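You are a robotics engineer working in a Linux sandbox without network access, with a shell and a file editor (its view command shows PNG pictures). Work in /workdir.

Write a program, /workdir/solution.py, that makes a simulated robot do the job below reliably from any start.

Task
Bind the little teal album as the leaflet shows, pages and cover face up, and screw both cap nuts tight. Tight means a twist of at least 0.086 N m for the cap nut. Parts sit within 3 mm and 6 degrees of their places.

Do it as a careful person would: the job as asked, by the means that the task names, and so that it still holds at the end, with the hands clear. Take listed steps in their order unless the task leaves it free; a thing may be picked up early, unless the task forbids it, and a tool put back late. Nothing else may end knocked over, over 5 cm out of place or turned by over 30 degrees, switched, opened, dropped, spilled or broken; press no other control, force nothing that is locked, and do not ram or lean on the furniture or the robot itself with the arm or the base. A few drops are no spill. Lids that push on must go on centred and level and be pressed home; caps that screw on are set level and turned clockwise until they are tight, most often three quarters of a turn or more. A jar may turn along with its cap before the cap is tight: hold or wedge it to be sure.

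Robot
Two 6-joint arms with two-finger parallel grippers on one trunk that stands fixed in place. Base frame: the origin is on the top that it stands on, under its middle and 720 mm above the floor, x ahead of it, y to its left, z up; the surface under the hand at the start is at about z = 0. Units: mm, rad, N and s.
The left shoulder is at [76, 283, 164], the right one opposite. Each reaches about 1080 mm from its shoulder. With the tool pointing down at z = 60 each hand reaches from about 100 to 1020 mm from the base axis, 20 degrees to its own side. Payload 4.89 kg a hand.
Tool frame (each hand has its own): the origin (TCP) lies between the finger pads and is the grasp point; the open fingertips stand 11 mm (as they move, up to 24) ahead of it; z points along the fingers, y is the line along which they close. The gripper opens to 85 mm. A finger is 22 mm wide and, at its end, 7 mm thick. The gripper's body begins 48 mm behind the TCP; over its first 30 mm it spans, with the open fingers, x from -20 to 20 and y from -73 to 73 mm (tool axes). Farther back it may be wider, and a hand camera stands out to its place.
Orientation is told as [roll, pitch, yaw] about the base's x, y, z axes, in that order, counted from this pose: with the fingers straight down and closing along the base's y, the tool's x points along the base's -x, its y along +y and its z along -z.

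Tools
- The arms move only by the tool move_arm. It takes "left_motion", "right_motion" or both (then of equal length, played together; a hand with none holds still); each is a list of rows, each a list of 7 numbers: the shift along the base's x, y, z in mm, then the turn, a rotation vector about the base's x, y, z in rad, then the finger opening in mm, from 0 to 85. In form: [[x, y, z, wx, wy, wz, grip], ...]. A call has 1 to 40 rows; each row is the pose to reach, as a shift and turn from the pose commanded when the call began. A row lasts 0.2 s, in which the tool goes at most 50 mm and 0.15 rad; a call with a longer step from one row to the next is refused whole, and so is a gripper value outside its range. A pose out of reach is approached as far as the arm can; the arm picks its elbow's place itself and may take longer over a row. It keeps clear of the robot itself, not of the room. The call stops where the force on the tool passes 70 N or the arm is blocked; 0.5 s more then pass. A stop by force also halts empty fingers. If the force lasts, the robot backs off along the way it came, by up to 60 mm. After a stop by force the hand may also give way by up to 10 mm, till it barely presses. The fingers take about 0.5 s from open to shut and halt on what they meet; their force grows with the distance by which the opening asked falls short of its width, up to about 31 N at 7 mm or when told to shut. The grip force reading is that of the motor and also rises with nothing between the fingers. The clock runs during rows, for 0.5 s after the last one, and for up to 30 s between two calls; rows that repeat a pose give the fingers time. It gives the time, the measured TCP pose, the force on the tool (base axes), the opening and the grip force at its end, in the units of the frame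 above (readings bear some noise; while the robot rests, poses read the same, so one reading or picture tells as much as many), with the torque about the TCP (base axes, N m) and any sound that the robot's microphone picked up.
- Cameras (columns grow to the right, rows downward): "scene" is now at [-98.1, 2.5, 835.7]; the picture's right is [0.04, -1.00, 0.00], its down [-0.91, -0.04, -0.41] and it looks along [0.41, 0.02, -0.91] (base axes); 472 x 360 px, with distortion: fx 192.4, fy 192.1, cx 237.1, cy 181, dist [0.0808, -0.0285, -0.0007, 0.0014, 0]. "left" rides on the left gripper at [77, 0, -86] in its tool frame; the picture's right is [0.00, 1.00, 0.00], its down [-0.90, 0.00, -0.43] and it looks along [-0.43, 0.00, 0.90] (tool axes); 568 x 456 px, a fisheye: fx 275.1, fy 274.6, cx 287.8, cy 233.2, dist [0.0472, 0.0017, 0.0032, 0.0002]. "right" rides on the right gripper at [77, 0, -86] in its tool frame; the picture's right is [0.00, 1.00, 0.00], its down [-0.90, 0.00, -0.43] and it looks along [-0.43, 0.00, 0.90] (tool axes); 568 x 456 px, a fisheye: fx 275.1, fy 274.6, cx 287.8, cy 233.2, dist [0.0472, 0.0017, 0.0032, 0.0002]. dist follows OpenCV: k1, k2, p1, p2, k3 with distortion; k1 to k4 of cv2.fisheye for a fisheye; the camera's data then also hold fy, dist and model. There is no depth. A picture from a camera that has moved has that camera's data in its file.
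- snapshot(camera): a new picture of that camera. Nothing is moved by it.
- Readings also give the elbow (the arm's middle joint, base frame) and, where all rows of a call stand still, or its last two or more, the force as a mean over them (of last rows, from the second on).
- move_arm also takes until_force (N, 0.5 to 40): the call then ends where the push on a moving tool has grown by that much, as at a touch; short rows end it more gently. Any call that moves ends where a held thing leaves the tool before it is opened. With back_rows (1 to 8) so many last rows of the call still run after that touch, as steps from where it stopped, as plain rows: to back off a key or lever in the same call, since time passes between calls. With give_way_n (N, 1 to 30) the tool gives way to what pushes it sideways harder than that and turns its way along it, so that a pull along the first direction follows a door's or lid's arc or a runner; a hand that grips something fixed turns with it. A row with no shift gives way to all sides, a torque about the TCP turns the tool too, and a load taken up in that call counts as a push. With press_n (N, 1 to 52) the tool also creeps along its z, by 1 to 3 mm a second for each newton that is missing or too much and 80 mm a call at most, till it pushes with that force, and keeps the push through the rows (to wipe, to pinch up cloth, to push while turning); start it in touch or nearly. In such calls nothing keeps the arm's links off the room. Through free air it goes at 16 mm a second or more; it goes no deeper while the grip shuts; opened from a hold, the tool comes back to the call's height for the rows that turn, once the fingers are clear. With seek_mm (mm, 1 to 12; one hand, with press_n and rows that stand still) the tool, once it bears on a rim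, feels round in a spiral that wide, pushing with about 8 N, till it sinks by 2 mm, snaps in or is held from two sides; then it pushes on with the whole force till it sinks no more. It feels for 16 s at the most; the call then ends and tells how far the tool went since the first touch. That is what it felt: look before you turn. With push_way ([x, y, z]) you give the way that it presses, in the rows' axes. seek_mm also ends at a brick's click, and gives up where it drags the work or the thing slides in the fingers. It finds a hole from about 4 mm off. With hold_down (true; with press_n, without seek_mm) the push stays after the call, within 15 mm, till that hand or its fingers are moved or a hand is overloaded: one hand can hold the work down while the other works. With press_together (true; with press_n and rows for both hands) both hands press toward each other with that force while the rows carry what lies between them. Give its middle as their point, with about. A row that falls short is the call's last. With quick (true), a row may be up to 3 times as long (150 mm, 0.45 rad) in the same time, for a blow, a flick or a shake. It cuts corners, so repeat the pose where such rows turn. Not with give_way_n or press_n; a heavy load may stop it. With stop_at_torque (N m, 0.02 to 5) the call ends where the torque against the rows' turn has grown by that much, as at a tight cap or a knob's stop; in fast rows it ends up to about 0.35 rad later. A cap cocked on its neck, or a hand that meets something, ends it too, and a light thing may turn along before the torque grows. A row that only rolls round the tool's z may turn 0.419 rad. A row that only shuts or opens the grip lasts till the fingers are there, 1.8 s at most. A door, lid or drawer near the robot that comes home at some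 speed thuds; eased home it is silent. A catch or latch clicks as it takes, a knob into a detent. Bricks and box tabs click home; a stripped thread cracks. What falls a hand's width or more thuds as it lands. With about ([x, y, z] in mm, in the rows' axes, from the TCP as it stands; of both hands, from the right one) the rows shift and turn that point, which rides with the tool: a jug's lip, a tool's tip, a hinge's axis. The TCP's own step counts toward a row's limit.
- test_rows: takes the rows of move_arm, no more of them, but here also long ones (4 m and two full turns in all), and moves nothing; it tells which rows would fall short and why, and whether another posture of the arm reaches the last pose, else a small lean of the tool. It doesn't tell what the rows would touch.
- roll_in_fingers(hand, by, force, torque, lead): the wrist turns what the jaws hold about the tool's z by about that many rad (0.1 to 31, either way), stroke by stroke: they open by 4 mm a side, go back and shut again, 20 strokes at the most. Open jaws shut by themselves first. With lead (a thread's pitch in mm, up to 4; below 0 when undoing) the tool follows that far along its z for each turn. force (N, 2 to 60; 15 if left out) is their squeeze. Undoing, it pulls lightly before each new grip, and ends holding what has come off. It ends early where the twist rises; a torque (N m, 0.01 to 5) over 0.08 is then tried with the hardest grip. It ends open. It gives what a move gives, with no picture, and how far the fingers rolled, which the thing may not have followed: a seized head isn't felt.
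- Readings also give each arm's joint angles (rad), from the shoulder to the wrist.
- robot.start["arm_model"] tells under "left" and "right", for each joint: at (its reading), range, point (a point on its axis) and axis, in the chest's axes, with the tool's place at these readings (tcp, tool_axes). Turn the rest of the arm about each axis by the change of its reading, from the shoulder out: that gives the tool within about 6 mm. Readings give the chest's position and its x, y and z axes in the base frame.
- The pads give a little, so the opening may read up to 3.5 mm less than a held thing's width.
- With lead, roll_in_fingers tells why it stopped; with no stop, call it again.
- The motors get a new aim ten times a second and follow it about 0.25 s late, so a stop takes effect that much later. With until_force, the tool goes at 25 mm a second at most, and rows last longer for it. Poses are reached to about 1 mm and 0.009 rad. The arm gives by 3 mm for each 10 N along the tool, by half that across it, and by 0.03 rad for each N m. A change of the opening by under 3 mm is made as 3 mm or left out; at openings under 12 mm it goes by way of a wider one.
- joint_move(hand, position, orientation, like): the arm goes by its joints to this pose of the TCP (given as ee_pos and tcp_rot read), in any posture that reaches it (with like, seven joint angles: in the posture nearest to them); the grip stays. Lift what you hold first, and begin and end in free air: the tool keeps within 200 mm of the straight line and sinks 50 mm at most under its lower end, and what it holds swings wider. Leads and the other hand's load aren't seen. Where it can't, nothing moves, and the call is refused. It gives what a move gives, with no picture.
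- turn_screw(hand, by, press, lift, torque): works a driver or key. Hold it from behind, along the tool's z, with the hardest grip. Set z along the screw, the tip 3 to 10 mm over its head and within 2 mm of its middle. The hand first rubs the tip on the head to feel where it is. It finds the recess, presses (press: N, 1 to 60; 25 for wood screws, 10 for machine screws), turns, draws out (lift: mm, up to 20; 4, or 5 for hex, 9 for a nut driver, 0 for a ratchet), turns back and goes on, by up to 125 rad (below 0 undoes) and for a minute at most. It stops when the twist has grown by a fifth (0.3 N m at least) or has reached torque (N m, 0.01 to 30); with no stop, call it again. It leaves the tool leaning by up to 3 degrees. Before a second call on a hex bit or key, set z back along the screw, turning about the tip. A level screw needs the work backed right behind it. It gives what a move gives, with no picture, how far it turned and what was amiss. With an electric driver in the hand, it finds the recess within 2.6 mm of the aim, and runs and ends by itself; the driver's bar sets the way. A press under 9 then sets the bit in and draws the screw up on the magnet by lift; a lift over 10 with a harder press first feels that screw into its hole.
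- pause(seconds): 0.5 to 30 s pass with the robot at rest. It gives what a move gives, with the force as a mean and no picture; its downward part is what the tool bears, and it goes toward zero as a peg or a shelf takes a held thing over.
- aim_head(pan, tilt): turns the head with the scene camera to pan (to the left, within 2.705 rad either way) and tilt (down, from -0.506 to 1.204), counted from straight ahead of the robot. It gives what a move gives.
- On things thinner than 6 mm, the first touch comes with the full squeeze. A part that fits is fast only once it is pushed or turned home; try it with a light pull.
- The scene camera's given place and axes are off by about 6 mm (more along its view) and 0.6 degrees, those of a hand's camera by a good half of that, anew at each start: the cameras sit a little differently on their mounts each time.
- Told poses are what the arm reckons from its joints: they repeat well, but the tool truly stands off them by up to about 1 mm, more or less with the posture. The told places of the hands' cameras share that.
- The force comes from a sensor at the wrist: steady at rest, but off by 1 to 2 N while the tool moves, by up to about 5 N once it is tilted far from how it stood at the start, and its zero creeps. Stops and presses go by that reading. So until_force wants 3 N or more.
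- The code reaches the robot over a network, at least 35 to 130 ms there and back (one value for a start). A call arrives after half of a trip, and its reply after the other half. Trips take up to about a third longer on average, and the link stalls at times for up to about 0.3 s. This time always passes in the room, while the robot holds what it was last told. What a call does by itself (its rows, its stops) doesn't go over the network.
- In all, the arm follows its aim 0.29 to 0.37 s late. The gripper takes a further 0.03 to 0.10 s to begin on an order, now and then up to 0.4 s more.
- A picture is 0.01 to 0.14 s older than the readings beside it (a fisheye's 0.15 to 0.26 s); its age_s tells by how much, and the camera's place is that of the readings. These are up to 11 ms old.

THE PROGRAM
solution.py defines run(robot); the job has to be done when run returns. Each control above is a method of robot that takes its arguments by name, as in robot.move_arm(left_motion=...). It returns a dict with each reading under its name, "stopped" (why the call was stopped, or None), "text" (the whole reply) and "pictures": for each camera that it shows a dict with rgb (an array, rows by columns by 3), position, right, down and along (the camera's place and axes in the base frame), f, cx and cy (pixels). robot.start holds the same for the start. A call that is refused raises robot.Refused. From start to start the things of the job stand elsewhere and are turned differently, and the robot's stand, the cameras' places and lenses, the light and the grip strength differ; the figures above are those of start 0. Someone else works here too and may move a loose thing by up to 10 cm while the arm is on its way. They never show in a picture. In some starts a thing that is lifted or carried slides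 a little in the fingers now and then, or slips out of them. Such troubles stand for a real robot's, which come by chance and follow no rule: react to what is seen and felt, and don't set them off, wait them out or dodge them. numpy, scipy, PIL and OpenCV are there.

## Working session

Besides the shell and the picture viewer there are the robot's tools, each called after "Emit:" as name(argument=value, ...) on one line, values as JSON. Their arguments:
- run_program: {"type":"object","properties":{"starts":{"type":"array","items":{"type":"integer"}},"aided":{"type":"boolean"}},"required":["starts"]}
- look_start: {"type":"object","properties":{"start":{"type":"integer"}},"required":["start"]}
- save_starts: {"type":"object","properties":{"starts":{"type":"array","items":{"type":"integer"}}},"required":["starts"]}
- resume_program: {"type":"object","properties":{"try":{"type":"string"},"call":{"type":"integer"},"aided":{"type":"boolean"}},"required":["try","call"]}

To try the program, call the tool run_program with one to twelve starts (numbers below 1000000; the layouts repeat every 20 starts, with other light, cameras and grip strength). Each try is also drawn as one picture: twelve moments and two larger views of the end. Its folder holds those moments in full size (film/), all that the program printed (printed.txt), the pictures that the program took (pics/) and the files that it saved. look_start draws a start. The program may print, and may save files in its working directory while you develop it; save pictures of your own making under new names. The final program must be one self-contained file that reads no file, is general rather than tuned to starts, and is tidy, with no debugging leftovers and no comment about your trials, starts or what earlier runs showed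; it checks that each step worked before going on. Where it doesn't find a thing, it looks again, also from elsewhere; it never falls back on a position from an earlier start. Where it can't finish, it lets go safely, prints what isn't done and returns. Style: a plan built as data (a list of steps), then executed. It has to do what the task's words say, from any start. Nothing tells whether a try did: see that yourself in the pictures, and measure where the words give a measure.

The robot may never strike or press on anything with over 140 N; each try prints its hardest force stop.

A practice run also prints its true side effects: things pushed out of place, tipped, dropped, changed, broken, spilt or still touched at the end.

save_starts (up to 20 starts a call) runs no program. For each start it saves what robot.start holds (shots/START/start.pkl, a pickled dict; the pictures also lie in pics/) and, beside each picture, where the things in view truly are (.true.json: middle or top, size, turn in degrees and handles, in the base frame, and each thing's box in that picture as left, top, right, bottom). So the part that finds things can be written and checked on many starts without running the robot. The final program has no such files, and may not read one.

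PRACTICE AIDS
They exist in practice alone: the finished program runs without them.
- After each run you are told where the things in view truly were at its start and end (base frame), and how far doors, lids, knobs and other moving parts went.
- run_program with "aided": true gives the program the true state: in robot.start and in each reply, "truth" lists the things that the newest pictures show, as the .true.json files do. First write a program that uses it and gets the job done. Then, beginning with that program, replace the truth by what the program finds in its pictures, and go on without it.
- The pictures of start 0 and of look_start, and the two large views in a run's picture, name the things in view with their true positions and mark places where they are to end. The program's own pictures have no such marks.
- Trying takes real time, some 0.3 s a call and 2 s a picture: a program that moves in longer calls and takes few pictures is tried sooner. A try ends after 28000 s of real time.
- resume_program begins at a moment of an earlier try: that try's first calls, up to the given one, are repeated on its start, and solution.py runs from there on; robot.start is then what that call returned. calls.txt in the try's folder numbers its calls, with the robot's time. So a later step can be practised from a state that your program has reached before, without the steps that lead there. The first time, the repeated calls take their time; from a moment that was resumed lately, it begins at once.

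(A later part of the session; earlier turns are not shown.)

```bash
cd /workdir; cat src/50_bench.py src/60_job.py
```

```text
# ---------------------------------------------------------------- the bench

SURE, PLAUSIBLE = 0.48, 0.33
CARRY_HEIGHT = 46.0


class Bench:
    """What is known of the table: the board, the leaflet, the album and the loose parts."""

    def __init__(self, board, leaflet, wanted):
        self.board, self.wanted = board, Counter(wanted)
        self.jig = board @ frame((0, JIG_Y, BACK.thickness))
        self.bound, self.loose = [], []
        self.height = self.crest = 0.0    # of the stack's top face and of its photos, over the back cover
        self.floors = [Box.spanning(board, (-900, 900), (-900, 900), (-50, -BOARD.thickness)),
                       Part(BOARD, board).box()]
        self.rests = [Box.spanning(board @ frame((x, y, 0)), (-REST_WIDTH / 2, REST_WIDTH / 2),
                                   (-length / 2, length / 2), (0, REST_HEIGHT)) for x, y, length in RESTS]
        self.leaflet = Box.spanning(leaflet @ frame(axes=turn((-LEAFLET_LEAN, 0, 0))),
                                    (-LEAFLET_LENGTH / 2, LEAFLET_LENGTH / 2), (0, LEAFLET_DEPTH), (0, LEAFLET_HEIGHT))

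    def obstacles(self, without=()):
        """Boxes round all that stands or lies on the board."""
        album = [Box.spanning(self.jig, (-75, 75), (-36.5, 36.5), (-BACK.thickness, 0.3)),
                 Box.spanning(self.jig, (-67, 67), (-28.5, 28.5), (-BACK.thickness, self.crest))]
        album += [Box.spanning(self.jig @ frame((x, POST_Y, 0)), (-2.5, 2.5), (-2.5, 2.5), (0, POST_HEIGHT))
                  for x in (-HOLE_X, HOLE_X)]
        return self.rests + album + [part.box() for part in self.bound + self.loose if part not in without]

    def bind(self, part):
        self.bound.append(part)
        self.wanted[part.kind] -= 1
        if part.kind is not NUT:
            self.height += part.kind.thickness
            self.crest = max(self.crest, self.height + part.kind.relief)

    def lying(self, kind):
        return [part for part in self.loose if part.kind is kind]

    def refresh(self, views):
        """Drop the loose parts that these views show to be gone, and add the missing ones."""
        for part in list(self.loose):
            points = part.box().corners()
            showing = [view for view in nearest_views(part.pose, views)
                       if view.sees(points, [self.leaflet]).mean() > 0.7
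                       and np.linalg.norm(view.camera[:2, 3] - part.middle[:2]) < 0.9 * view.camera[2, 3]]
            if showing:
                now = measured(part.kind, part.pose, showing)
                if now.score < PLAUSIBLE:
                    note("gone", part.kind.name, desc(part.pose), round(now.score, 2))  #DEV
                    self.loose.remove(part)
                elif apart(now, part) > 3:
                    note("shifted", part.kind.name, desc(part.pose), "to", desc(now.pose), round(now.score, 2))  #DEV
                    part.pose = now.pose
        for kind, count in self.wanted.items():
            if len(self.lying(kind)) < count:
                for part in find(kind, views):
                    known = any(other.kind is kind and same_place(other, part) for other in self.loose) \
                        or any(other.kind is kind and apart(other, part) < 3.5 for other in self.bound)
                    if part.score > SURE and not known and len(self.lying(kind)) < count:
                        note("found", kind.name, desc(part.pose), round(part.score, 2))  #DEV
                        self.loose.append(part)

    def lying_on(self, part):
        """The loose parts that would be lifted along with this one."""
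        above = []
        for other in self.loose:
            box = other.box()
            underside = placed(box.pose, grid(np.linspace(-1, 1, 27), np.linspace(-1, 1, 9), [-1]) * box.half)
            x, y, z = placed(inverse(part.pose), underside).T
            over = (np.abs(x) < part.kind.length / 2) & (np.abs(y) < part.kind.width / 2)
            if other is not part and over.any() and np.median(z[over]) > -0.5 * part.kind.thickness - 0.5:
                above.append(other)
        return above

    def stands_level(self, nut):
        """Whether a nut stands squarely on the board or the table, leaning on nothing."""
        angles = np.arange(12) * np.pi / 6
        rim = nut.middle + np.stack([7.5 * np.cos(angles), 7.5 * np.sin(angles), np.full(12, 1.5 - NUT.thickness)], 1)
        drop = np.min([box.entry(rim, -UP) for box in self.floors], 0)
        return np.abs(drop - 1.5).max() < 1.3 and all(box.distance(rim).min() > 1 for box in self.obstacles([nut]))

    def allows(self, hand, tool, opening=None, spare=0.0):
        """Whether the hand can stand at this pose, clear of the leaflet."""
        return hand.reaches(tool, spare) and self.leaflet.distance(hand.hull(tool, opening)).min() > 4 + spare

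    def route(self, hand, goal):
        """Poses that lead to the goal, over what lies on the table and round the leaflet."""
        start, end = (shifted(pose, UP * max(0.0, CARRY_HEIGHT - hand.hull(pose)[:, 2].min()))
                      for pose in (hand.aim, goal))
        ways = [[]]
        for x, y in (end[:2, 3], start[:2, 3], self.jig[:2, 3], (self.jig[0, 3] + 30, 200 * hand.side)):
            spot = (x, y, max(start[2, 3], end[2, 3]))
            ways.append([frame(spot, start[:3, :3]), frame(spot, end[:3, :3])])
        for way in ways:
            poses = hand.path([start, *way, end], 20.0)
            if all(self.allows(hand, pose, spare=-2.5) for pose in poses[2:]):
                return [start, *way, end, goal]
        raise Mishap(f"the {hand.name} hand finds no clear way")

    def free_places(self, hand, kind, near):
        """Poses at which a part could lie flat on the board with room for the fingers, nearest first."""
        obstacles = self.obstacles()
        along, across = (26, 26) if kind is NUT else (kind.length / 2 + 6, kind.width / 2 + 16)
        patch = grid(np.linspace(-along, along, 21), np.linspace(-across, across, 13), [2 - kind.thickness])
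        spots = placed(self.board, grid(np.arange(-400, 401, 20), np.arange(-90, 91, 15), [kind.thickness]))
        for spot in sorted(spots, key=lambda spot: np.linalg.norm(spot[:2] - near[:2, 3])):
            for heading in heading_of(self.board) + np.arange(4) * np.pi / 2:
                points = placed(level(spot, heading), patch)
                if np.hypot(*(spot[:2] - hand.base)) > WRIST_NEAREST + 30 \
                        and self.floors[1].distance(points - 3 * UP).max() < 3 \
                        and all(box.distance(points).min() > 3 and np.isinf(box.entry(points, UP)).all()
                                for box in obstacles if box.distance(spot) < 110):
                    yield level(spot, heading)


def apart(first, second):
    """How far two poses of a part lie apart, at its middle or at its ends."""
    reach = 0 if first.kind is NUT else first.kind.length / 2
    ends = [placed(part.pose, grid((-reach, reach), [0], [0])) for part in (first, second)]
    return min(np.linalg.norm(ends[0] - other, axis=1).max() for other in (ends[1], ends[1][::-1]))


# ---------------------------------------------------------------- choosing a grasp

OVERHANG = 2.0
MOST_OVERHANG = 8.0


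@dataclass
class Grasp:
    """The tool's pose for shutting the fingers across a part, and their opening before."""
    tool: np.ndarray
    opening: float
    grounded: bool    # the fingertips have to go down to the floor
    cost: float


def overhang(kind, held):
    """How far the fingers reach below a part that has this pose in the tool frame."""
    return -placed(inverse(held), finger_points(kind.width))[:, 2].min() - kind.thickness


def stances(part):
    """Ways to set the fingers across a part: their axes, the offset along it, and a cost."""
    if part.kind is NUT:
        for yaw, pitch in grid(np.arange(24) * np.pi / 12, (0, -0.15, 0.15, -0.3, 0.3, -0.45, 0.45)):
            yield tool_pose((0, 0, 0), yaw, (0, pitch, 0))[:3, :3], 0.0, 2 * abs(pitch) + (pitch != 0)
        return
    roll = np.arctan2(part.pose[2, 1], part.pose[2, 2])
    askew = [roll] if abs(roll) > 0.5 else [0.0] if abs(roll) < 0.03 else roll * np.array([0, 0.35, 0.7, 1])
    for flip, off_roll, pitch, offset in grid((0, np.pi), askew, (0, -0.12, 0.12, -0.24, 0.24, -0.36, 0.36, -0.48, 0.48),
                                              (0, -8, 8, -16, 16, -25, 25, -35, 35)):
        axes = part.pose[:3, :3] @ turn((-off_roll, 0, 0)) @ turn((0, pitch, 0)) @ turn(UP * flip) @ FINGERS_DOWN
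        yield axes, offset, 2.5 * abs(pitch) + 2 * abs(off_roll) + 0.012 * abs(offset)


def grasp_at(part, axes, offset, opening, floors, obstacles):
    """The grasp with the fingers sunk as deep round the part as is useful and possible."""
    kind, tip = part.kind, tip_reach(part.kind.width)
    tool = advanced(frame(placed(part.pose, (offset, 0, -kind.thickness / 2)), axes), -tip)
    if kind is NUT:
        useful, sides = 3.0, grid([0], [0], np.linspace(-8.5, -3, 8))
    else:
        useful = kind.width / 2 * abs(axes[:, 2] @ part.pose[:3, 1]) + kind.thickness / 2 + OVERHANG
        sides = grid(offset + np.linspace(-9, 9, 7), [0], np.array([-0.3, -0.55, -0.8]) * kind.thickness)
    sweep = [finger_points(width) for width in (kind.width, opening)]
    starts = placed(advanced(tool, -100), np.vstack([*sweep, BODY_POINTS]))
    to_floor, to_obstacle = (min((box.entry(starts, axes[:, 2]).min() for box in boxes), default=np.inf) - 100
                             for boxes in (floors, obstacles))
    grounded = kind is not NUT and to_floor < min(useful - 0.5, to_obstacle - 1.2)
    tool = advanced(tool, to_floor if grounded else min(useful, to_floor - 0.6, to_obstacle - 0.8))
    bite = 1.0
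    for side in ((0,) if kind is NUT else (-1, 1)):
        z = placed(inverse(tool) @ part.pose, sides + (0, side * kind.width / 2, 0))[:, 2]
        bite = min(bite, np.mean((z < tip) & (z > tip - 34)))
    if bite < 0.3:
        return None
    cost = 3 * (1 - bite) + 0.3 * grounded + 0.3 * (opening < kind.width + 7) + 0.03 * (useful - min(useful, to_obstacle))
    return Grasp(tool, opening, grounded, cost + (overhang(kind, inverse(tool) @ part.pose) > MOST_OVERHANG - 1))


def grasps(bench, hand, part, without=()):
    """The feasible grasps, best first."""
    near = [box for box in bench.obstacles([part, *without]) if box.distance(part.middle) < 130]
    floors = [bench.floors[0], bench.floors[1].widened(1.0)]
    found = []
    for axes, offset, cost in sorted(stances(part), key=lambda stance: stance[2]):
        if len(found) >= 12 and cost > min(grasp.cost for grasp in found) + 0.4:
            break
        for spare, margin in ((8.0, 3.0), (8.0, 1.5), (4.5, 1.0)):
            grasp = grasp_at(part, axes, offset, part.kind.width + spare, floors, [box.widened(margin) for box in near])
            if grasp and all(bench.allows(hand, advanced(grasp.tool, -back), grasp.opening, 1.0) for back in (0, 60)):
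                grasp.cost += cost + 0.1 * (3 - margin) + 0.04 * abs(hand.wrist_angle(grasp.tool)[0]) \
                    + 0.15 * (not bench.allows(hand, grasp.tool, grasp.opening, 7.0))
                found.append(grasp)
    return sorted(found, key=lambda grasp: grasp.cost)


# ---------------------------------------------------------------- the job

HIGH = 330.0
# Rounds of places (x, y to the hand's own side, z, yaw) from which to look over the table.
LOOKOUTS = [
    [(335, 390, 225, 0.0), (335, 220, 225, 0.0), (335, 50, 225, 0.0)],
    [(320, 470, 190, 1.2), (300, 300, 190, 2.2), (280, 140, 190, 2.2), (260, 0, 190, 0.6)],
    [(380, 560, 300, 0.0), (370, 330, 300, -0.8), (350, 110, 300, -0.8)],
]
SQUEEZE = 5.0
TIGHT_TORQUE = 0.14
THREAD_PITCH = 0.8
TRIES = 4


class Job:
    def __init__(self, robot, wanted):
        self.robot, self.wanted = robot, wanted
        self.hands = [Hand(robot, "left"), Hand(robot, "right")]
        self.bench = self.busy = None

    # ------------------------------------------------------------ moving about

    def use(self, hand):
        """Only one hand at a time is over the board; the other waits at its own side."""
        if self.busy not in (None, hand):
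            self.park(self.busy)
        self.busy = hand
        return hand

    def hand_for(self, spot):
        if self.busy and abs(spot[1]) < 60:
            return self.busy
        return self.hands[0 if spot[1] > 0 else 1]

    def park(self, hand):
        rest = tool_pose((400, 540 * hand.side, HIGH), 0)
        if self.bench and hand.aim[2, 3] < 200:
            self.travel(hand, rest)
        else:
            hand.move(at_height(hand.aim, HIGH), rest)
        self.busy = None

    def travel(self, hand, goal, grip=None):
        hand.move(*self.bench.route(hand, goal), grip=grip, step=30.0 if hand.load else 45.0)

    def look_at(self, hand, spot, yaw, height=85.0):
        """A view of the spot from the nearest place over it that the hand can take."""
        shifts = sorted(grid(np.arange(-100, 101, 25), np.arange(-100, 101, 25), [height]), key=np.linalg.norm)
        for shift, turned in itertools.product(shifts, (0, np.pi)):
            pose = tool_pose(spot + shift, yaw + turned)
            if self.bench.allows(hand, pose, 85.0, 4.0):
                self.travel(hand, pose, grip=85.0)
                return hand.look()
        raise Mishap(f"the {hand.name} hand cannot get over a part")

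    def look_round(self, hand, lookouts):
        self.use(hand)
        views = []
        for x, y, z, yaw in lookouts:
            pose = tool_pose((x, y * hand.side, z), yaw * hand.side)
            if self.bench is None:
                hand.move(at_height(pose, max(z, hand.aim[2, 3])), pose)
            elif self.bench.allows(hand, pose, 85.0, 4.0):
                self.travel(hand, pose, grip=85.0)
            views.append(hand.look())
        return views

    # ------------------------------------------------------------ the survey

    def survey(self):
        """Find the album, calibrate both cameras on it, then find all the rest."""
        for hand in self.hands:
            self.park(hand)
        views = []
        for lookouts in LOOKOUTS:
            for hand in self.hands:
                views += self.look_round(hand, lookouts)
                hand.eye.learn_grey([view for view in views if view.eye is hand.eye])
            covers = [cover for cover in find(BACK, views) if cover.score > 0.65]
            if covers:
                break
        else:
            raise Mishap("the back cover is not to be seen")
        guess = level((*covers[0].middle[:2], BOARD.thickness + BACK.thickness), heading_of(covers[0].pose))
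        for hand in self.hands[::-1]:
            self.calibrate(self.use(hand), guess, [view for view in views if view.eye is hand.eye])
        board = fit_outline(BOARD, self.busy.jig @ frame((0, -JIG_Y, -BACK.thickness)), views, freedom=LYING).pose
        leaflet = find_leaflet(board, views)
< truncated lines 289-338 >
...ws = []
        for turned in (np.pi / 2, 0) if part.kind.width < 30 else (0,):
            views.append(self.look_at(hand, part.middle, yaw + turned))
            self.bench.refresh(views[-1:])
            if part not in self.bench.loose:
                raise Mishap(f"the {part.kind.name} is no longer where it was")
        now = measured(part.kind, part.pose, views, (6, 4, 3, 2, 2))
        note("inspect", part.kind.name, desc(now.pose), round(now.score, 2))  #DEV
        if now.score < PLAUSIBLE:
            self.bench.loose.remove(part)
            raise Mishap(f"the {part.kind.name} is not clearly seen")
        part.pose = now.pose
        return views

    def take(self, part, aside=()):
        """Pick the part up, first setting aside what is in the way. Gives the hand."""
        bench = self.bench
        hand = self.use(self.hand_for(part.middle))
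        views = self.inspect(hand, part)
        options = grasps(bench, hand, part)
        others = [other for other in bench.loose if other is not part and other not in aside]
        in_the_way = [other for other in bench.lying_on(part) if other in others]
        if not options:
            in_the_way += [other for other in others
                           if other.box().distance(part.middle) < 100 and grasps(bench, hand, part, [other])]
        if in_the_way:
            note("in the way", in_the_way[0].kind.name)  #DEV
            self.lay_down(self.take(in_the_way[0], (*aside, part)), away_from=part)
            return self.take(part, (*aside, in_the_way[0]))
        if not options:
            part.failures += 3
            raise Mishap(f"there is no room to grasp the {part.kind.name}")
        grasp = options[min(part.failures * 3, len(options) - 1)]
        note("grasp", desc(grasp.tool), "open", grasp.opening, "grounded", grasp.grounded, "cost", round(grasp.cost, 2))  #DEV
        self.travel(hand, advanced(grasp.tool, -60), grip=grasp.opening)
        hand.move(advanced(grasp.tool, -28))
        view = hand.look()
        now = measured(part.kind, part.pose, [view], (5, 3, 2))
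        note("last look", desc(now.pose), round(now.score, 2))  #DEV
        if now.score < PLAUSIBLE or apart(now, part) > 4:
            bench.refresh([view])
            raise Mishap(f"the {part.kind.name} has moved")
        pose = measured(part.kind, part.pose, views + [view], (3, 2)).pose
        grasp.tool, part.pose = pose @ inverse(part.pose) @ grasp.tool, pose
        part.failures += 1
        self.grip(hand, part, grasp)
        return hand

    def grip(self, hand, part, grasp):
        """Lower the fingers round the part, shut them, lift, and see how it sits in them."""
        kind = part.kind
        swing = tip_reach(kind.width) - tip_reach(grasp.opening)
        touched = hand.feel(advanced(grasp.tool, -4), step=2.5) \
            or hand.feel(advanced(grasp.tool, swing + 2.5 if grasp.grounded else 0), step=0.8)
        short = placed(inverse(hand.pose), grasp.tool[:3, 3])[2]
        if touched and short > 2.0:
            raise Mishap(f"the fingers met something above the {kind.name}")
        steep = kind is SPACER and abs(part.pose[2, 1]) > 0.4
        hand.set_grip(0.0 if steep else kind.width - SQUEEZE, back_off=max(0.0, swing - 0.6) if touched else 0.0)
        held = inverse(hand.pose) @ part.pose
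        hand.load = Part(kind, shifted(held, (0, -held[1, 3], 0)))
        note("gripped", "opening", hand.opening, "force", hand.reading("finger_force"), hand.reading("force"), "short", round(short, 2))  #DEV
        if not hand.holding or hand.opening > kind.width + 2:
            hand.load = None
            raise Mishap(f"the fingers did not take hold of the {kind.name}")
        self.bench.loose.remove(part)
        hand.load.failures = part.failures
        hand.move(advanced(hand.aim, -12), shifted(advanced(hand.aim, -12), UP * 22), step=6.0)
        self.check_load(hand)

    def check_load(self, hand):
        """Measure the held part in the fingers. Gives its pose in the base frame."""
        load = hand.load
        if not hand.holding:
            raise Mishap(f"the {load.kind.name} slipped out of the fingers")
        view = hand.look()
        best = Part(load.kind, view.tool @ load.pose)
        for shift, pitch in grid((0, -12, 12), (0, -0.25, 0.25)):
            guess = view.tool @ load.pose @ frame((shift, 0, 0), turn((0, pitch * (load.kind is not NUT), 0)))
            now = measured(load.kind, guess, [view], (12, 8, 5, 3, 2, 2))
            best = max(best, now, key=lambda part: part.score)
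            if best.score > 0.7:
                break
        load.score = best.score
        note("in hand", desc(inverse(view.tool @ frame(axes=FINGERS_DOWN)) @ best.pose), round(best.score, 2), "was", desc(frame(axes=FINGERS_DOWN) @ load.pose), "opening", hand.opening)  #DEV
        if best.score > PLAUSIBLE:
            load.pose = inverse(view.tool) @ best.pose
        return view.tool @ load.pose

    def lay_down(self, hand, away_from=None):
        """Lay the held part flat on a free place of the board."""
        bench, load = self.bench, hand.load
        roll = np.arctan2(-load.pose[1, 2], -load.pose[2, 2]) if load.kind is SPACER else 0.0
        on_edge = hand.opening < 8 or abs(roll) > 0.6
        held = frame(load.pose[:3, 3], turn((0.6, 0, 0)) @ FINGERS_DOWN) if on_edge else load.pose
        for place in bench.free_places(hand, load.kind, hand.aim):
            tool = place @ inverse(held)
            tool = shifted(tool, UP * (bench.board[2, 3] - hand.hull(tool)[:, 2].min()))
            if bench.allows(hand, tool, spare=4.0) and (away_from is None or away_from.box().distance(place[:3, 3]) > 50):
                break
        else:
            raise Mishap(f"there is no free place for the {load.kind.name}")
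        note("lay down", load.kind.name, desc(place), "on edge", on_edge)  #DEV
        self.travel(hand, shifted(tool, UP * 8))
        hand.feel(shifted(tool, UP * -3))
        if on_edge:
            hand.move(shifted(hand.aim, UP * 5))
        self.let_go(hand, 14.0)
        bench.loose.append(Part(load.kind, place, failures=max(0, load.failures - 1)))

    def let_go(self, hand, spare):
        hand.set_grip(hand.load.kind.width + spare)
        hand.load = None
        hand.move(advanced(hand.aim, -22), step=8.0)

    def tidy_hand(self):
        """After a mishap: free the hand, and look for anything that it has lost."""
        hand = self.busy
        if self.bench is None or hand is None:
            return
        if hand.holding:
            self.lay_down(hand)
        elif hand.load:
            hand.load = None
            self.bench.refresh([self.look_at(hand, at_height(hand.aim, PLAN_HEIGHT)[:3, 3], yaw_and_lean(hand.aim)[0], 150)])
        elif hand.hull(hand.aim)[:, 2].min() < CARRY_HEIGHT - 5:
            hand.set_grip(min(85.0, hand.opening + 6))
            hand.move(advanced(hand.aim, -25), step=8.0)

    # ------------------------------------------------------------ threading the leaves

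    def seat(self, hand, kind):
        """Where the next leaf belongs."""
        return hand.jig @ frame((0, POST_Y - kind.hole_y, self.bench.height + kind.thickness))

    def on_posts(self, part):
        holes = placed(inverse(self.bench.jig), part.holes())
        return np.abs(np.abs(holes[:, :2]) - (HOLE_X, POST_Y)).max() < 3 and holes[:, 1].min() > 0 \
            and holes[:, 2].max() < POST_HEIGHT

    def thread(self, kind):
        """Put the next leaf over both posts."""
        part = self.locate(kind)
        if self.on_posts(part):
            hand = self.use(self.hand_for(part.middle))
            self.bench.loose.remove(part)
        else:
            hand = self.take(part)
            load = hand.load
            if load.score < PLAUSIBLE or overhang(kind, load.pose) > MOST_OVERHANG or tilt_of(load.pose) > 0.6 \
                    or hand.opening < kind.width - 5:
                raise Mishap(f"the {kind.name} sits askew in the fingers")
            self.lower_onto_posts(hand)
            self.let_go(hand, 8.0)
        self.check_seated(hand, kind)

    def lower_onto_posts(self, hand):
        load = hand.load
        seats = [self.seat(hand, load.kind) @ frame(axes=turn(UP * angle))
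                 for angle in ((0, np.pi) if load.kind is SPACER else (0,))]
        seat = min(seats, key=lambda seat: abs(hand.wrist_angle(seat @ inverse(load.pose))[0]))
        tips = hand.jig[2, 3] + POST_HEIGHT
        over = at_height(seat, tips + load.kind.thickness + 2.5)
        self.travel(hand, shifted(over @ inverse(load.pose), UP * 8))
        for dx, dy in ((0, 0), (0, 0), (0.7, 0), (-0.7, 0), (0, 0.7), (0, -0.7)):
            self.line_up(hand, over @ frame((dx, dy, 0)))
            if overhang(load.kind, load.pose) > MOST_OVERHANG + 1:
                raise Mishap(f"the {load.kind.name} has slid in the fingers")
            floor = hand.jig[2, 3] + self.bench.crest + 0.8
            hand.feel(shifted(hand.aim, UP * (floor - hand.hull(hand.pose)[:, 2].min())))
            part = Part(load.kind, self.check_load(hand))
            note("lowered", desc(part.pose), "holes", placed(inverse(hand.jig), part.holes()).ravel())  #DEV
            if load.score > PLAUSIBLE and part.holes()[:, 2].max() - load.kind.thickness < tips - 2.5:
                return
            hand.move(shifted(hand.aim, UP * (tips + 8 - part.box().corners()[:, 2].min())), step=6.0)
        raise Mishap(f"the {load.kind.name} does not go over the posts")

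    def line_up(self, hand, goal):
        """Bring the held part to this pose, as the camera sees it."""
        load, nudge = hand.load, np.zeros(3)
        for _ in range(5):
            tool = shifted(goal @ inverse(load.pose), nudge)
            hand.move(shifted(tool, UP * 4), tool, step=4.0)
            before, part = load.pose, Part(load.kind, self.check_load(hand))
            if load.score < PLAUSIBLE:
                raise Mishap(f"the {load.kind.name} is not clearly seen in the fingers")
            wanted = Part(load.kind, goal)
            misses = (wanted.middle - part.middle)[None] if load.kind is NUT else wanted.holes() - part.holes()
            note("line up", misses.ravel(), "nudge", nudge)  #DEV
            if np.linalg.norm(misses[:, :2], axis=1).max() < 0.4 and np.abs(misses[:, 2]).max() < 1.5:
                return
            if np.linalg.norm(before[:3, 3] - load.pose[:3, 3]) < 0.8:
                nudge += 0.6 * np.clip(misses.mean(0), -1, 1) * (1, 1, 0)

    def check_seated(self, hand, kind):
        """See that the leaf lies down on the stack; press it there if it hangs on the posts."""
        seat = self.seat(hand, kind)
        for _ in range(3):
            view = self.look_at(hand, seat[:3, 3], yaw_and_lean(hand.aim)[0], 55)
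            part = max((measured(kind, shifted(seat, UP * rise), [view], (6, 4, 3, 2)) for rise in (0, 5)),
                       key=lambda part: part.score)
            rise = placed(inverse(seat), placed(part.pose, grid((-60, 60), (-kind.width / 2, kind.width / 2), [0])))[:, 2]
            note("seated?", desc(part.pose), round(part.score, 2), "rise", rise)  #DEV
            if part.score < SURE or not self.on_posts(part):
                self.bench.refresh([view])
                raise Mishap(f"the {kind.name} did not stay on the posts")
            if abs(rise.mean()) < 1.3 and np.abs(rise).max() < 2.5:
                self.bench.bind(part)
                return
            press = tool_pose(placed(hand.jig, (0, POST_Y, self.bench.height + kind.thickness + tip_reach(0))), heading_of(seat))
            self.travel(hand, shifted(press, UP * (rise.max() + 4)), grip=0.0)
            hand.feel(shifted(press, UP * -2), force=5.0)
        self.bench.loose.append(part)
        raise Mishap(f"the {kind.name} does not lie down on the stack")

    # ------------------------------------------------------------ the cap nuts

    def screw(self, post_x):
        """Set a cap nut on that post and turn it tight."""
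        nut = self.locate(NUT)
        hand = self.take(nut)
        if tilt_of(hand.load.pose) > 0.05 or not self.bench.stands_level(nut):
            raise Mishap("the cap nut has to be stood level first")
        tip = placed(hand.jig, (post_x, POST_Y, POST_HEIGHT))
        tool = tool_pose(tip, hand.wrist_angle(frame(tip, FINGERS_DOWN))[1])
        over = frame(tip + UP * (NUT.thickness + 2.5), tool[:3, :3] @ hand.load.pose[:3, :3])
        self.travel(hand, shifted(over @ inverse(hand.load.pose), UP * 8))
        self.line_up(hand, over)
        hand.feel(shifted(hand.aim, UP * -14), force=4.0, step=0.7)
        note("nut bottom over tip", (hand.pose @ hand.load.pose)[2, 3] - NUT.thickness - tip[2])  #DEV
        hand.look()
        for _ in range(4):
            hand.reply = self.robot.roll_in_fingers(hand=hand.name, by=31.0, force=20.0, torque=TIGHT_TORQUE, lead=THREAD_PITCH)
            hand.aim, hand.grip = hand.pose, hand.opening
            note("roll", {k: v for k, v in hand.reply.items() if k not in ("truth", "pictures", "text") and not k.startswith(("left", "right", "chest", "head"))}, desc(hand.pose), hand.reading("moment"), hand.reading("force"), hand.opening)  #DEV
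            hand.look()
            if hand.reply["stopped"]:
                break
        self.let_go(hand, 12.0)
        view = self.look_at(hand, tip, yaw_and_lean(hand.aim)[0], 55)
        nut = measured(NUT, frame(placed(hand.jig, (post_x, POST_Y, self.bench.height + NUT.thickness))), [view])
        note("nut", desc(nut.pose), round(nut.score, 2))  #DEV
        self.bench.bind(nut)

    def withdraw(self):
        if self.busy:
            self.park(self.busy)

    def persist(self, step, arguments):
        """Carry out a step, beginning it anew after a mishap. Gives None, or the last mishap."""
        for attempt in range(TRIES):
            try:
                if attempt:
                    self.tidy_hand()
                return step(self, *arguments)
            except (Mishap, self.robot.Refused) as mishap:
                note("MISHAP", mishap)  #DEV
                reason = str(mishap)
        return reason


LEAVES = [YELLOW, SPACER, PINK, SPACER, CREAM, FRONT]

PLAN = [
    ("find the album and its parts", Job.survey, ()),
    *[(f"thread the {kind.name} onto the posts", Job.thread, (kind,)) for kind in LEAVES],
    ("screw the first cap nut tight", Job.screw, (-HOLE_X,)),
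    ("screw the second cap nut tight", Job.screw, (HOLE_X,)),
    ("take the hands away", Job.withdraw, ()),
]


def run(robot):
    job = Job(robot, LEAVES + [NUT, NUT])
    for index, (name, step, arguments) in enumerate(PLAN):
        note("=====", name)  #DEV
        reason = job.persist(step, arguments)
        if reason:
            job.persist(Job.tidy_hand, ())
            job.persist(Job.withdraw, ())
            print(f"Stopped: {reason}. Not done:", "; ".join(name for name, _, _ in PLAN[index:-1]))
            return
    print("The album is bound.")
```

```bash
cd /workdir; sed -n 72,135p src/60_job.py; cat src/20_vision.py
```

```text
        """Find the album, calibrate both cameras on it, then find all the rest."""
        for hand in self.hands:
            self.park(hand)
        views = []
        for lookouts in LOOKOUTS:
            for hand in self.hands:
                views += self.look_round(hand, lookouts)
                hand.eye.learn_grey([view for view in views if view.eye is hand.eye])
            covers = [cover for cover in find(BACK, views) if cover.score > 0.65]
            if covers:
                break
        else:
            raise Mishap("the back cover is not to be seen")
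        guess = level((*covers[0].middle[:2], BOARD.thickness + BACK.thickness), heading_of(covers[0].pose))
        for hand in self.hands[::-1]:
            self.calibrate(self.use(hand), guess, [view for view in views if view.eye is hand.eye])
        board = fit_outline(BOARD, self.busy.jig @ frame((0, -JIG_Y, -BACK.thickness)), views, freedom=LYING).pose
        leaflet = find_leaflet(board, views)
        note("board", desc(board), "leaflet", leaflet is not None and desc(leaflet))  #DEV
        if leaflet is None:
            raise Mishap("the leaflet is not to be seen")
        self.bench = Bench(board, leaflet, self.wanted)
        self.bench.refresh(views)

    def calibrate(self, hand, guess, far_views):
        """Measure the back cover and the camera's true mounting together, from both ends and by touch."""
        views, heading = [], heading_of(guess)
        for height, turned, ahead in ((130, np.pi, 40), (52, np.pi, 10), (130, 0, 40), (52, 0, 10)):
            pose = tool_pose(guess[:3, 3] + UP * height, heading + turned) @ frame((-ahead, 0, 0))
            hand.move(at_height(pose, max(pose[2, 3], hand.aim[2, 3])), pose, grip=85.0)
            views.append(hand.look())
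        hand.reconcile()
        fit = fit_outline(BACK, guess, views, (20, 14, 9, 6, 4), (10, 10, 1, FIXED, FIXED, 0.1), eye=hand.eye)
        if fit.support < 0.55:
            raise Mishap(f"the {hand.name} camera does not make out the back cover")
        over = tool_pose(placed(fit.pose, (0, -8, tip_reach(14))), heading)
        hand.move(shifted(over, UP * 30), shifted(over, UP * 6), grip=14.0)
        touched = hand.feel(shifted(over, UP * -5))
        top = hand.pose[2, 3] - tip_reach(hand.opening)
        hand.move(shifted(over, UP * 50))
        if not touched or abs(top - fit.pose[2, 3]) > 3:
            raise Mishap("the back cover is not felt where it is seen")
        fit = fit_outline(BACK, at_height(fit.pose, top), views + far_views, (4, 3, 2, 2), LYING, eye=hand.eye)
        hand.jig = fit_outline(BACK, fit.pose, views, (2, 2), LYING).pose
        note("jig", hand.name, desc(hand.jig), round(fit.support, 2), hand.eye.error[:3, 3])  #DEV

    # ------------------------------------------------------------ picking up and laying down

    def locate(self, kind):
        """The loose part of that kind that is easiest to take; looks round if none is known."""
        bench = self.bench
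        for lookouts in LOOKOUTS:
            for hand in sorted(self.hands, key=lambda hand: hand is not self.busy):
                if not bench.lying(kind):
                    bench.refresh(self.look_round(hand, lookouts))
        if not bench.lying(kind):
            raise Mishap(f"no {kind.name} is to be seen")

        def trouble(part):
            options = grasps(bench, self.hand_for(part.middle), part)
            return 5 * len(bench.lying_on(part)) + (options[0].cost if options else 20) + part.failures
        return min(bench.lying(kind), key=trouble)

    def inspect(self, hand, part):
# ---------------------------------------------------------------- pictures

def tint_of(rgb, grey):
    """Redness, blueness and brightness of colours, as logs relative to the board's grey."""
    logs = np.log((np.maximum(rgb, 0) + 4) / (grey + 4))
    return np.stack([logs[..., 0] - logs[..., 1], logs[..., 2] - logs[..., 1], logs.mean(-1)], -1)


def likeness(tints, kind):
    """From 0 to 1: how much these tints look like that kind of part."""
    red, blue, _ = kind.tint
    spread = (0.07 + 0.2 * abs(red), 0.07 + 0.3 * abs(blue),
              {NUT: 1.0, CREAM: 0.22}.get(kind, 0.4))
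    return np.exp(-0.5 * (((tints - kind.tint) / spread) ** 2).sum(-1))


class Eye:
    """A hand camera: where it sits on the tool, as told and in truth, and its colour cast."""

    def __init__(self, mount):
        self.mount = mount
        self.error = np.eye(4)
        self.grey, self.doubt = np.array([95.0, 105.0, 113.0]), 0.22

    def learn_grey(self, views):
        self.grey, self.doubt = np.median([view.grey for view in views], 0), 0.08


def told_camera(picture):
    axes = np.stack([picture["right"], picture["down"], picture["along"]], 1)
    return frame(picture["position"], Rotation.from_matrix(axes).as_matrix())


class View:
    """One picture from a hand camera."""

    def __init__(self, picture, eye, opening):
        self.rgb = np.asarray(picture["rgb"], np.float32)
        self.told = told_camera(picture)
        self.focal = np.array([picture["f"], picture["fy"]])
        self.centre = np.array([picture["cx"], picture["cy"]])
        self.lens = np.r_[np.asarray(picture["dist"], float)[3::-1], 1.0]
        self.eye, self.opening = eye, opening

    @cached_property
    def grey(self):
        """The board's colour in this picture: the commonest dull colour below the camera."""
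        _, colours, seen = self.plan(BOARD.thickness, 4, 160)
        red, blue, bright = tint_of(colours[seen], self.eye.grey).T
        dull = colours[seen][(np.abs(red) < self.eye.doubt) & (np.abs(blue) < 0.8 * self.eye.doubt) & (np.abs(bright) < 0.6)]
        return np.median(dull, 0) if len(dull) > 200 else self.eye.grey

    @property
    def camera(self):
        return self.told @ self.eye.error

    @property
    def tool(self):
        return self.told @ inverse(self.eye.mount)

    def project(self, points):
        local = placed(inverse(self.camera), points)
        angle = np.arctan2(np.linalg.norm(local[..., :2], axis=-1), local[..., 2])
        radius = angle * np.polyval(self.lens, angle ** 2)
        return self.centre + self.focal * unit(local[..., :2]) * radius[..., None]

    def pixels(self, spots):
        spots = np.atleast_2d(np.asarray(spots, np.float32).T).T
        sheet = spots.reshape(-1, spots.shape[-2], 2)
        found = cv2.remap(self.rgb, sheet, None, cv2.INTER_CUBIC, borderMode=cv2.BORDER_REPLICATE)
        return found.reshape(*spots.shape[:-1], 3)

    def colours(self, points):
        return self.pixels(self.project(points))

    def sees(self, points, screens=()):
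        """Which points lie in the picture, not hidden by the gripper or the given boxes."""
        spots = self.project(points)
        size = np.array(self.rgb.shape[1::-1])
        seen = ((spots > 4) & (spots < size - 5)).all(-1)
        seen &= np.linalg.norm((spots - self.centre) / self.focal, axis=-1) < 1.08
        eye = self.camera[:3, 3]
        for box in [*self.gripper(), *screens]:
            seen &= box.entry(eye, points - eye) >= 1
        return seen

    def gripper(self):
        tool, gap, tip = self.tool, self.opening / 2, tip_reach(self.opening)
        boxes = [Box.spanning(tool, (-22, 22), (-45, 45), (-120, -50))]
        for side in (-1, 1):
            for x, y, z in ((12.5, (gap - 1.5, gap + 9), (tip - 15, tip + 1.5)),
                            (12.5, (gap - 1.5, gap + 15), (tip - 42, tip - 15)),
                            (21, (gap - 3, gap + 34), (tip - 62, tip - 36)),
                            (21, (min(gap - 6, 12), 75), (-70, tip - 50))):
                boxes.append(Box.spanning(tool, (-x, x), side * np.array(y), z))
        return boxes

    def plan(self, z, step, reach=260):
        """The picture redrawn from straight above on a level plane: points, colours, seen."""
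        offsets = np.arange(-reach, reach + step, step)
        x, y = np.meshgrid(offsets + self.camera[0, 3], offsets + self.camera[1, 3])
        points = np.stack([x, y, np.full_like(x, z)], -1)
        return points, self.colours(points), self.sees(points)


# ---------------------------------------------------------------- fitting outlines

def flat_outline(kind):
    """Points on the top face's rim and holes, the way out of the face at each, and which
    side (0 to 3) or hole (4, 5) each belongs to."""
    points, outward, groups = [], [], []
    along = np.linspace(-1, 1, 32) * (kind.length / 2 - 3)
    across = np.linspace(-1, 1, 14 if kind.width > 20 else 6) * (kind.width / 2 - 2.5)
    angles = np.arange(12) * np.pi / 6
    ring = np.stack([np.cos(angles), np.sin(angles), 0 * angles], 1)
    for index, side in enumerate((-1, 1)):
        rims = [(grid(along, [side * kind.width / 2], [0]), [0, side, 0], index),
                (grid([side * kind.length / 2], across, [0]), [side, 0, 0], 2 + index)]
        if kind.hole_y is not None:
            rims.append((ring * HOLE_RADIUS + [side * HOLE_X, kind.hole_y, 0], -ring, 4 + index))
        for rim, way, group in rims:
            points.append(rim)
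            outward.append(np.broadcast_to(way, rim.shape))
            groups.append(np.full(len(rim), group))
    return np.concatenate(points), np.concatenate(outward), np.concatenate(groups)


def nut_outline(eye):
    """The nut's silhouette from this place (in its own frame): points, way out, way along."""
    radius, top, bottom = NUT.width / 2, -NUT_DOME, -NUT.thickness
    angles = np.arange(32) * np.pi / 16
    ring = np.stack([np.cos(angles), np.sin(angles), 0 * angles], 1)
    wall_seen = ring @ eye > radius
    points, along = [], []
    for z, face_seen in ((top, eye[2] > top), (bottom, eye[2] < bottom)):
        rim = ring[wall_seen != face_seen]
        points.append(rim * radius + UP * z)
        along.append(np.cross(UP, rim))
    distance = np.hypot(*eye[:2])
    if distance > 4 * radius:
        for side in (-1, 1):
            angle = np.arctan2(eye[1], eye[0]) + side * np.arccos(radius / distance)
            points.append(grid([radius * np.cos(angle)], [radius * np.sin(angle)],
                               np.linspace(bottom + 1.5, top - 1.5, 5)))
            along.append(np.tile(UP, (5, 1)))
    points = np.concatenate(points)
    return points, unit(points - UP * (top + bottom) / 2), np.concatenate(along)


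def outline(kind, pose, view):
    """A part's outline in the base frame. Where a side face shows, the edge is blurred:
    `blur` is that face's width in pixels."""
    eye = placed(inverse(pose), view.camera[:3, 3])
    if kind is NUT:
        points, outward, along = nut_outline(eye)
        groups, blur = np.zeros(len(points), int), np.zeros(len(points))
    else:
        points, outward, groups = flat_outline(kind)
        along = np.cross(UP, outward)
        facing = np.maximum(0, ((eye - points) * outward).sum(1))
        blur = kind.thickness * view.focal[0] * facing / ((eye - points) ** 2).sum(1)
        points = points - UP * (0.3 * kind.thickness * (facing > 0))[:, None]
    return placed(pose, points), outward @ pose[:3, :3].T, along @ pose[:3, :3].T, groups, blur


def find_edges(view, kind, points, outward, along, reach):
    """Look up to `reach` pixels across each outline point for the place where the part's
    colour ends. Gives those places, the directions looked along and the contrast there."""
    spots = view.project(points)
    tangent = unit(view.project(points + 0.1 * along) - spots)
    normal = tangent[:, ::-1] * [1, -1]
    normal *= np.sign(((view.project(points + 0.1 * outward) - spots) * normal).sum(1))[:, None]
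    steps = np.arange(-reach - 3, reach + 3.1, 0.25)
    line = spots[:, None] + steps[:, None] * normal[:, None]
    profile = sum(view.pixels(line + k * tangent[:, None]) for k in (-1, 0, 1)) / 3
    like = likeness(tint_of(profile, view.grey), kind)[:, steps < reach - 2.5]
    own = like >= 0.7 * np.percentile(like, 85)
    if kind is NUT:
        profile = 300 * (profile + 2) / (profile + 2).sum(-1, keepdims=True)
    grey = unit(view.grey)
    profile = profile - (1 - kind.pallor) * (profile @ grey)[..., None] * grey
    colour = np.median(profile[:, steps < reach - 2.5][own], 0)
    away = np.linalg.norm(profile - colour, axis=-1)
    middle = np.arange(12, len(steps) - 12)
    score = (away[:, middle + 4] - away[:, middle - 4]) \
        / (1 + (away[:, middle - 10] / (0.22 * np.linalg.norm(colour))) ** 4) \
        * np.exp(-0.5 * (steps[middle] / (1.2 * reach)) ** 2)
    best, rows = middle[score.argmax(1)], np.arange(len(points))
    near = profile[rows[:, None], best[:, None] + np.arange(-12, 13)]
    away = np.linalg.norm(near - near[:, 1:5].mean(1, keepdims=True), axis=-1)
    rise = away[:, 10:-4] - away[:, 4:-10]
    peak = rise[:, 1:-1].argmax(1) + 1
    before, at, after = rise[rows, peak - 1], rise[rows, peak], rise[rows, peak + 1]
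    fraction = np.clip(0.5 * (before - after) / np.minimum(before - 2 * at + after, -1e-6), -1, 1)
    offset = steps[best] + 0.25 * (peak - 5 + fraction)
    return spots + offset[:, None] * normal, normal, np.minimum(at, 2 * score.max(1))


@dataclass
class Fit:
    """An outline laid on pictures. `support` is the share of its visible points that met
    an edge, overall and for each side and hole; `seen` is the share of it in view."""
    pose: np.ndarray
    support: float
    sides: np.ndarray
    seen: float


FIXED = 1e-4
LOOSE = (6.0, 6.0, 6.0, 0.2, 0.2, 0.2)
LYING = (10.0, 10.0, FIXED, FIXED, FIXED, 0.1)


def fit_outline(kind, pose, views, reaches=(8, 5, 3, 2), freedom=LOOSE, screens=(), eye=None):
    """Move the pose till the part's outline lies on the edges in all views. `freedom` is how
    far it may be off, in shift and turn. With `eye`, that camera's mounting is fitted too."""
    stiffness = 1 / np.r_[freedom, [5.0] * 3 + [0.01] * 3 if eye else [1e-6] * 6] ** 2
    travel = np.zeros(12)
    for reach in reaches:
        rows, misses, contrasts, groups, blurs, total = [], [], [], [], [], 0
        for view in views:
            points, outward, along, group, blur = outline(kind, pose, view)
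            seen = view.sees(points, screens)
            total = max(total, len(points))
            if seen.sum() < 6:
                continue
            points = points[seen]
            edges, normal, contrast = find_edges(view, kind, points, outward[seen], along[seen], reach)
            spots, camera = view.project(points), view.camera
            slope = np.stack([((view.project(points + 0.05 * axis) - spots) * normal).sum(1) / 0.05
                              for axis in np.eye(3)], 1)
            rows.append(np.hstack([slope, np.cross(points - pose[:3, 3], slope), -slope @ camera[:3, :3],
                                   -np.cross(points - camera[:3, 3], slope) @ camera[:3, :3]]))
            misses.append(((edges - spots) * normal).sum(1))
            contrasts.append(contrast)
            groups.append(group[seen])
            blurs.append(blur[seen])
        if not rows:
            return Fit(pose, 0.0, np.zeros(6), 0.0)
        seen = max(map(len, rows)) / total
        rows, misses, contrasts, groups, blurs = map(np.concatenate, (rows, misses, contrasts, groups, blurs))
        trust, step = np.clip((contrasts - 4) / 16, 0, 1) / (1 + blurs ** 2), np.zeros(12)
        for scale in np.geomspace(reach, 0.25 * reach, 8):
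            weight = 2 * trust / (1 + ((misses - rows @ step) / (scale + 0.3 * blurs)) ** 2) ** 2
            step = np.linalg.solve((rows.T * weight) @ rows + np.diag(stiffness),
                                   (rows.T * weight) @ misses - stiffness * travel)
        travel += step
        pose = frame(pose[:3, 3] + step[:3], turn(step[3:6]) @ pose[:3, :3])
        if eye:
            eye.error = eye.error @ frame(step[6:9], turn(step[9:]))
    met = (np.abs(misses - rows @ step) < 0.9 + 0.4 * blurs) & (contrasts > 7)
    sides = np.array([met[groups == k].mean() if (groups == k).sum() > 2 else np.nan for k in range(6)])
    return Fit(pose, float(met.mean()), sides, seen)
```

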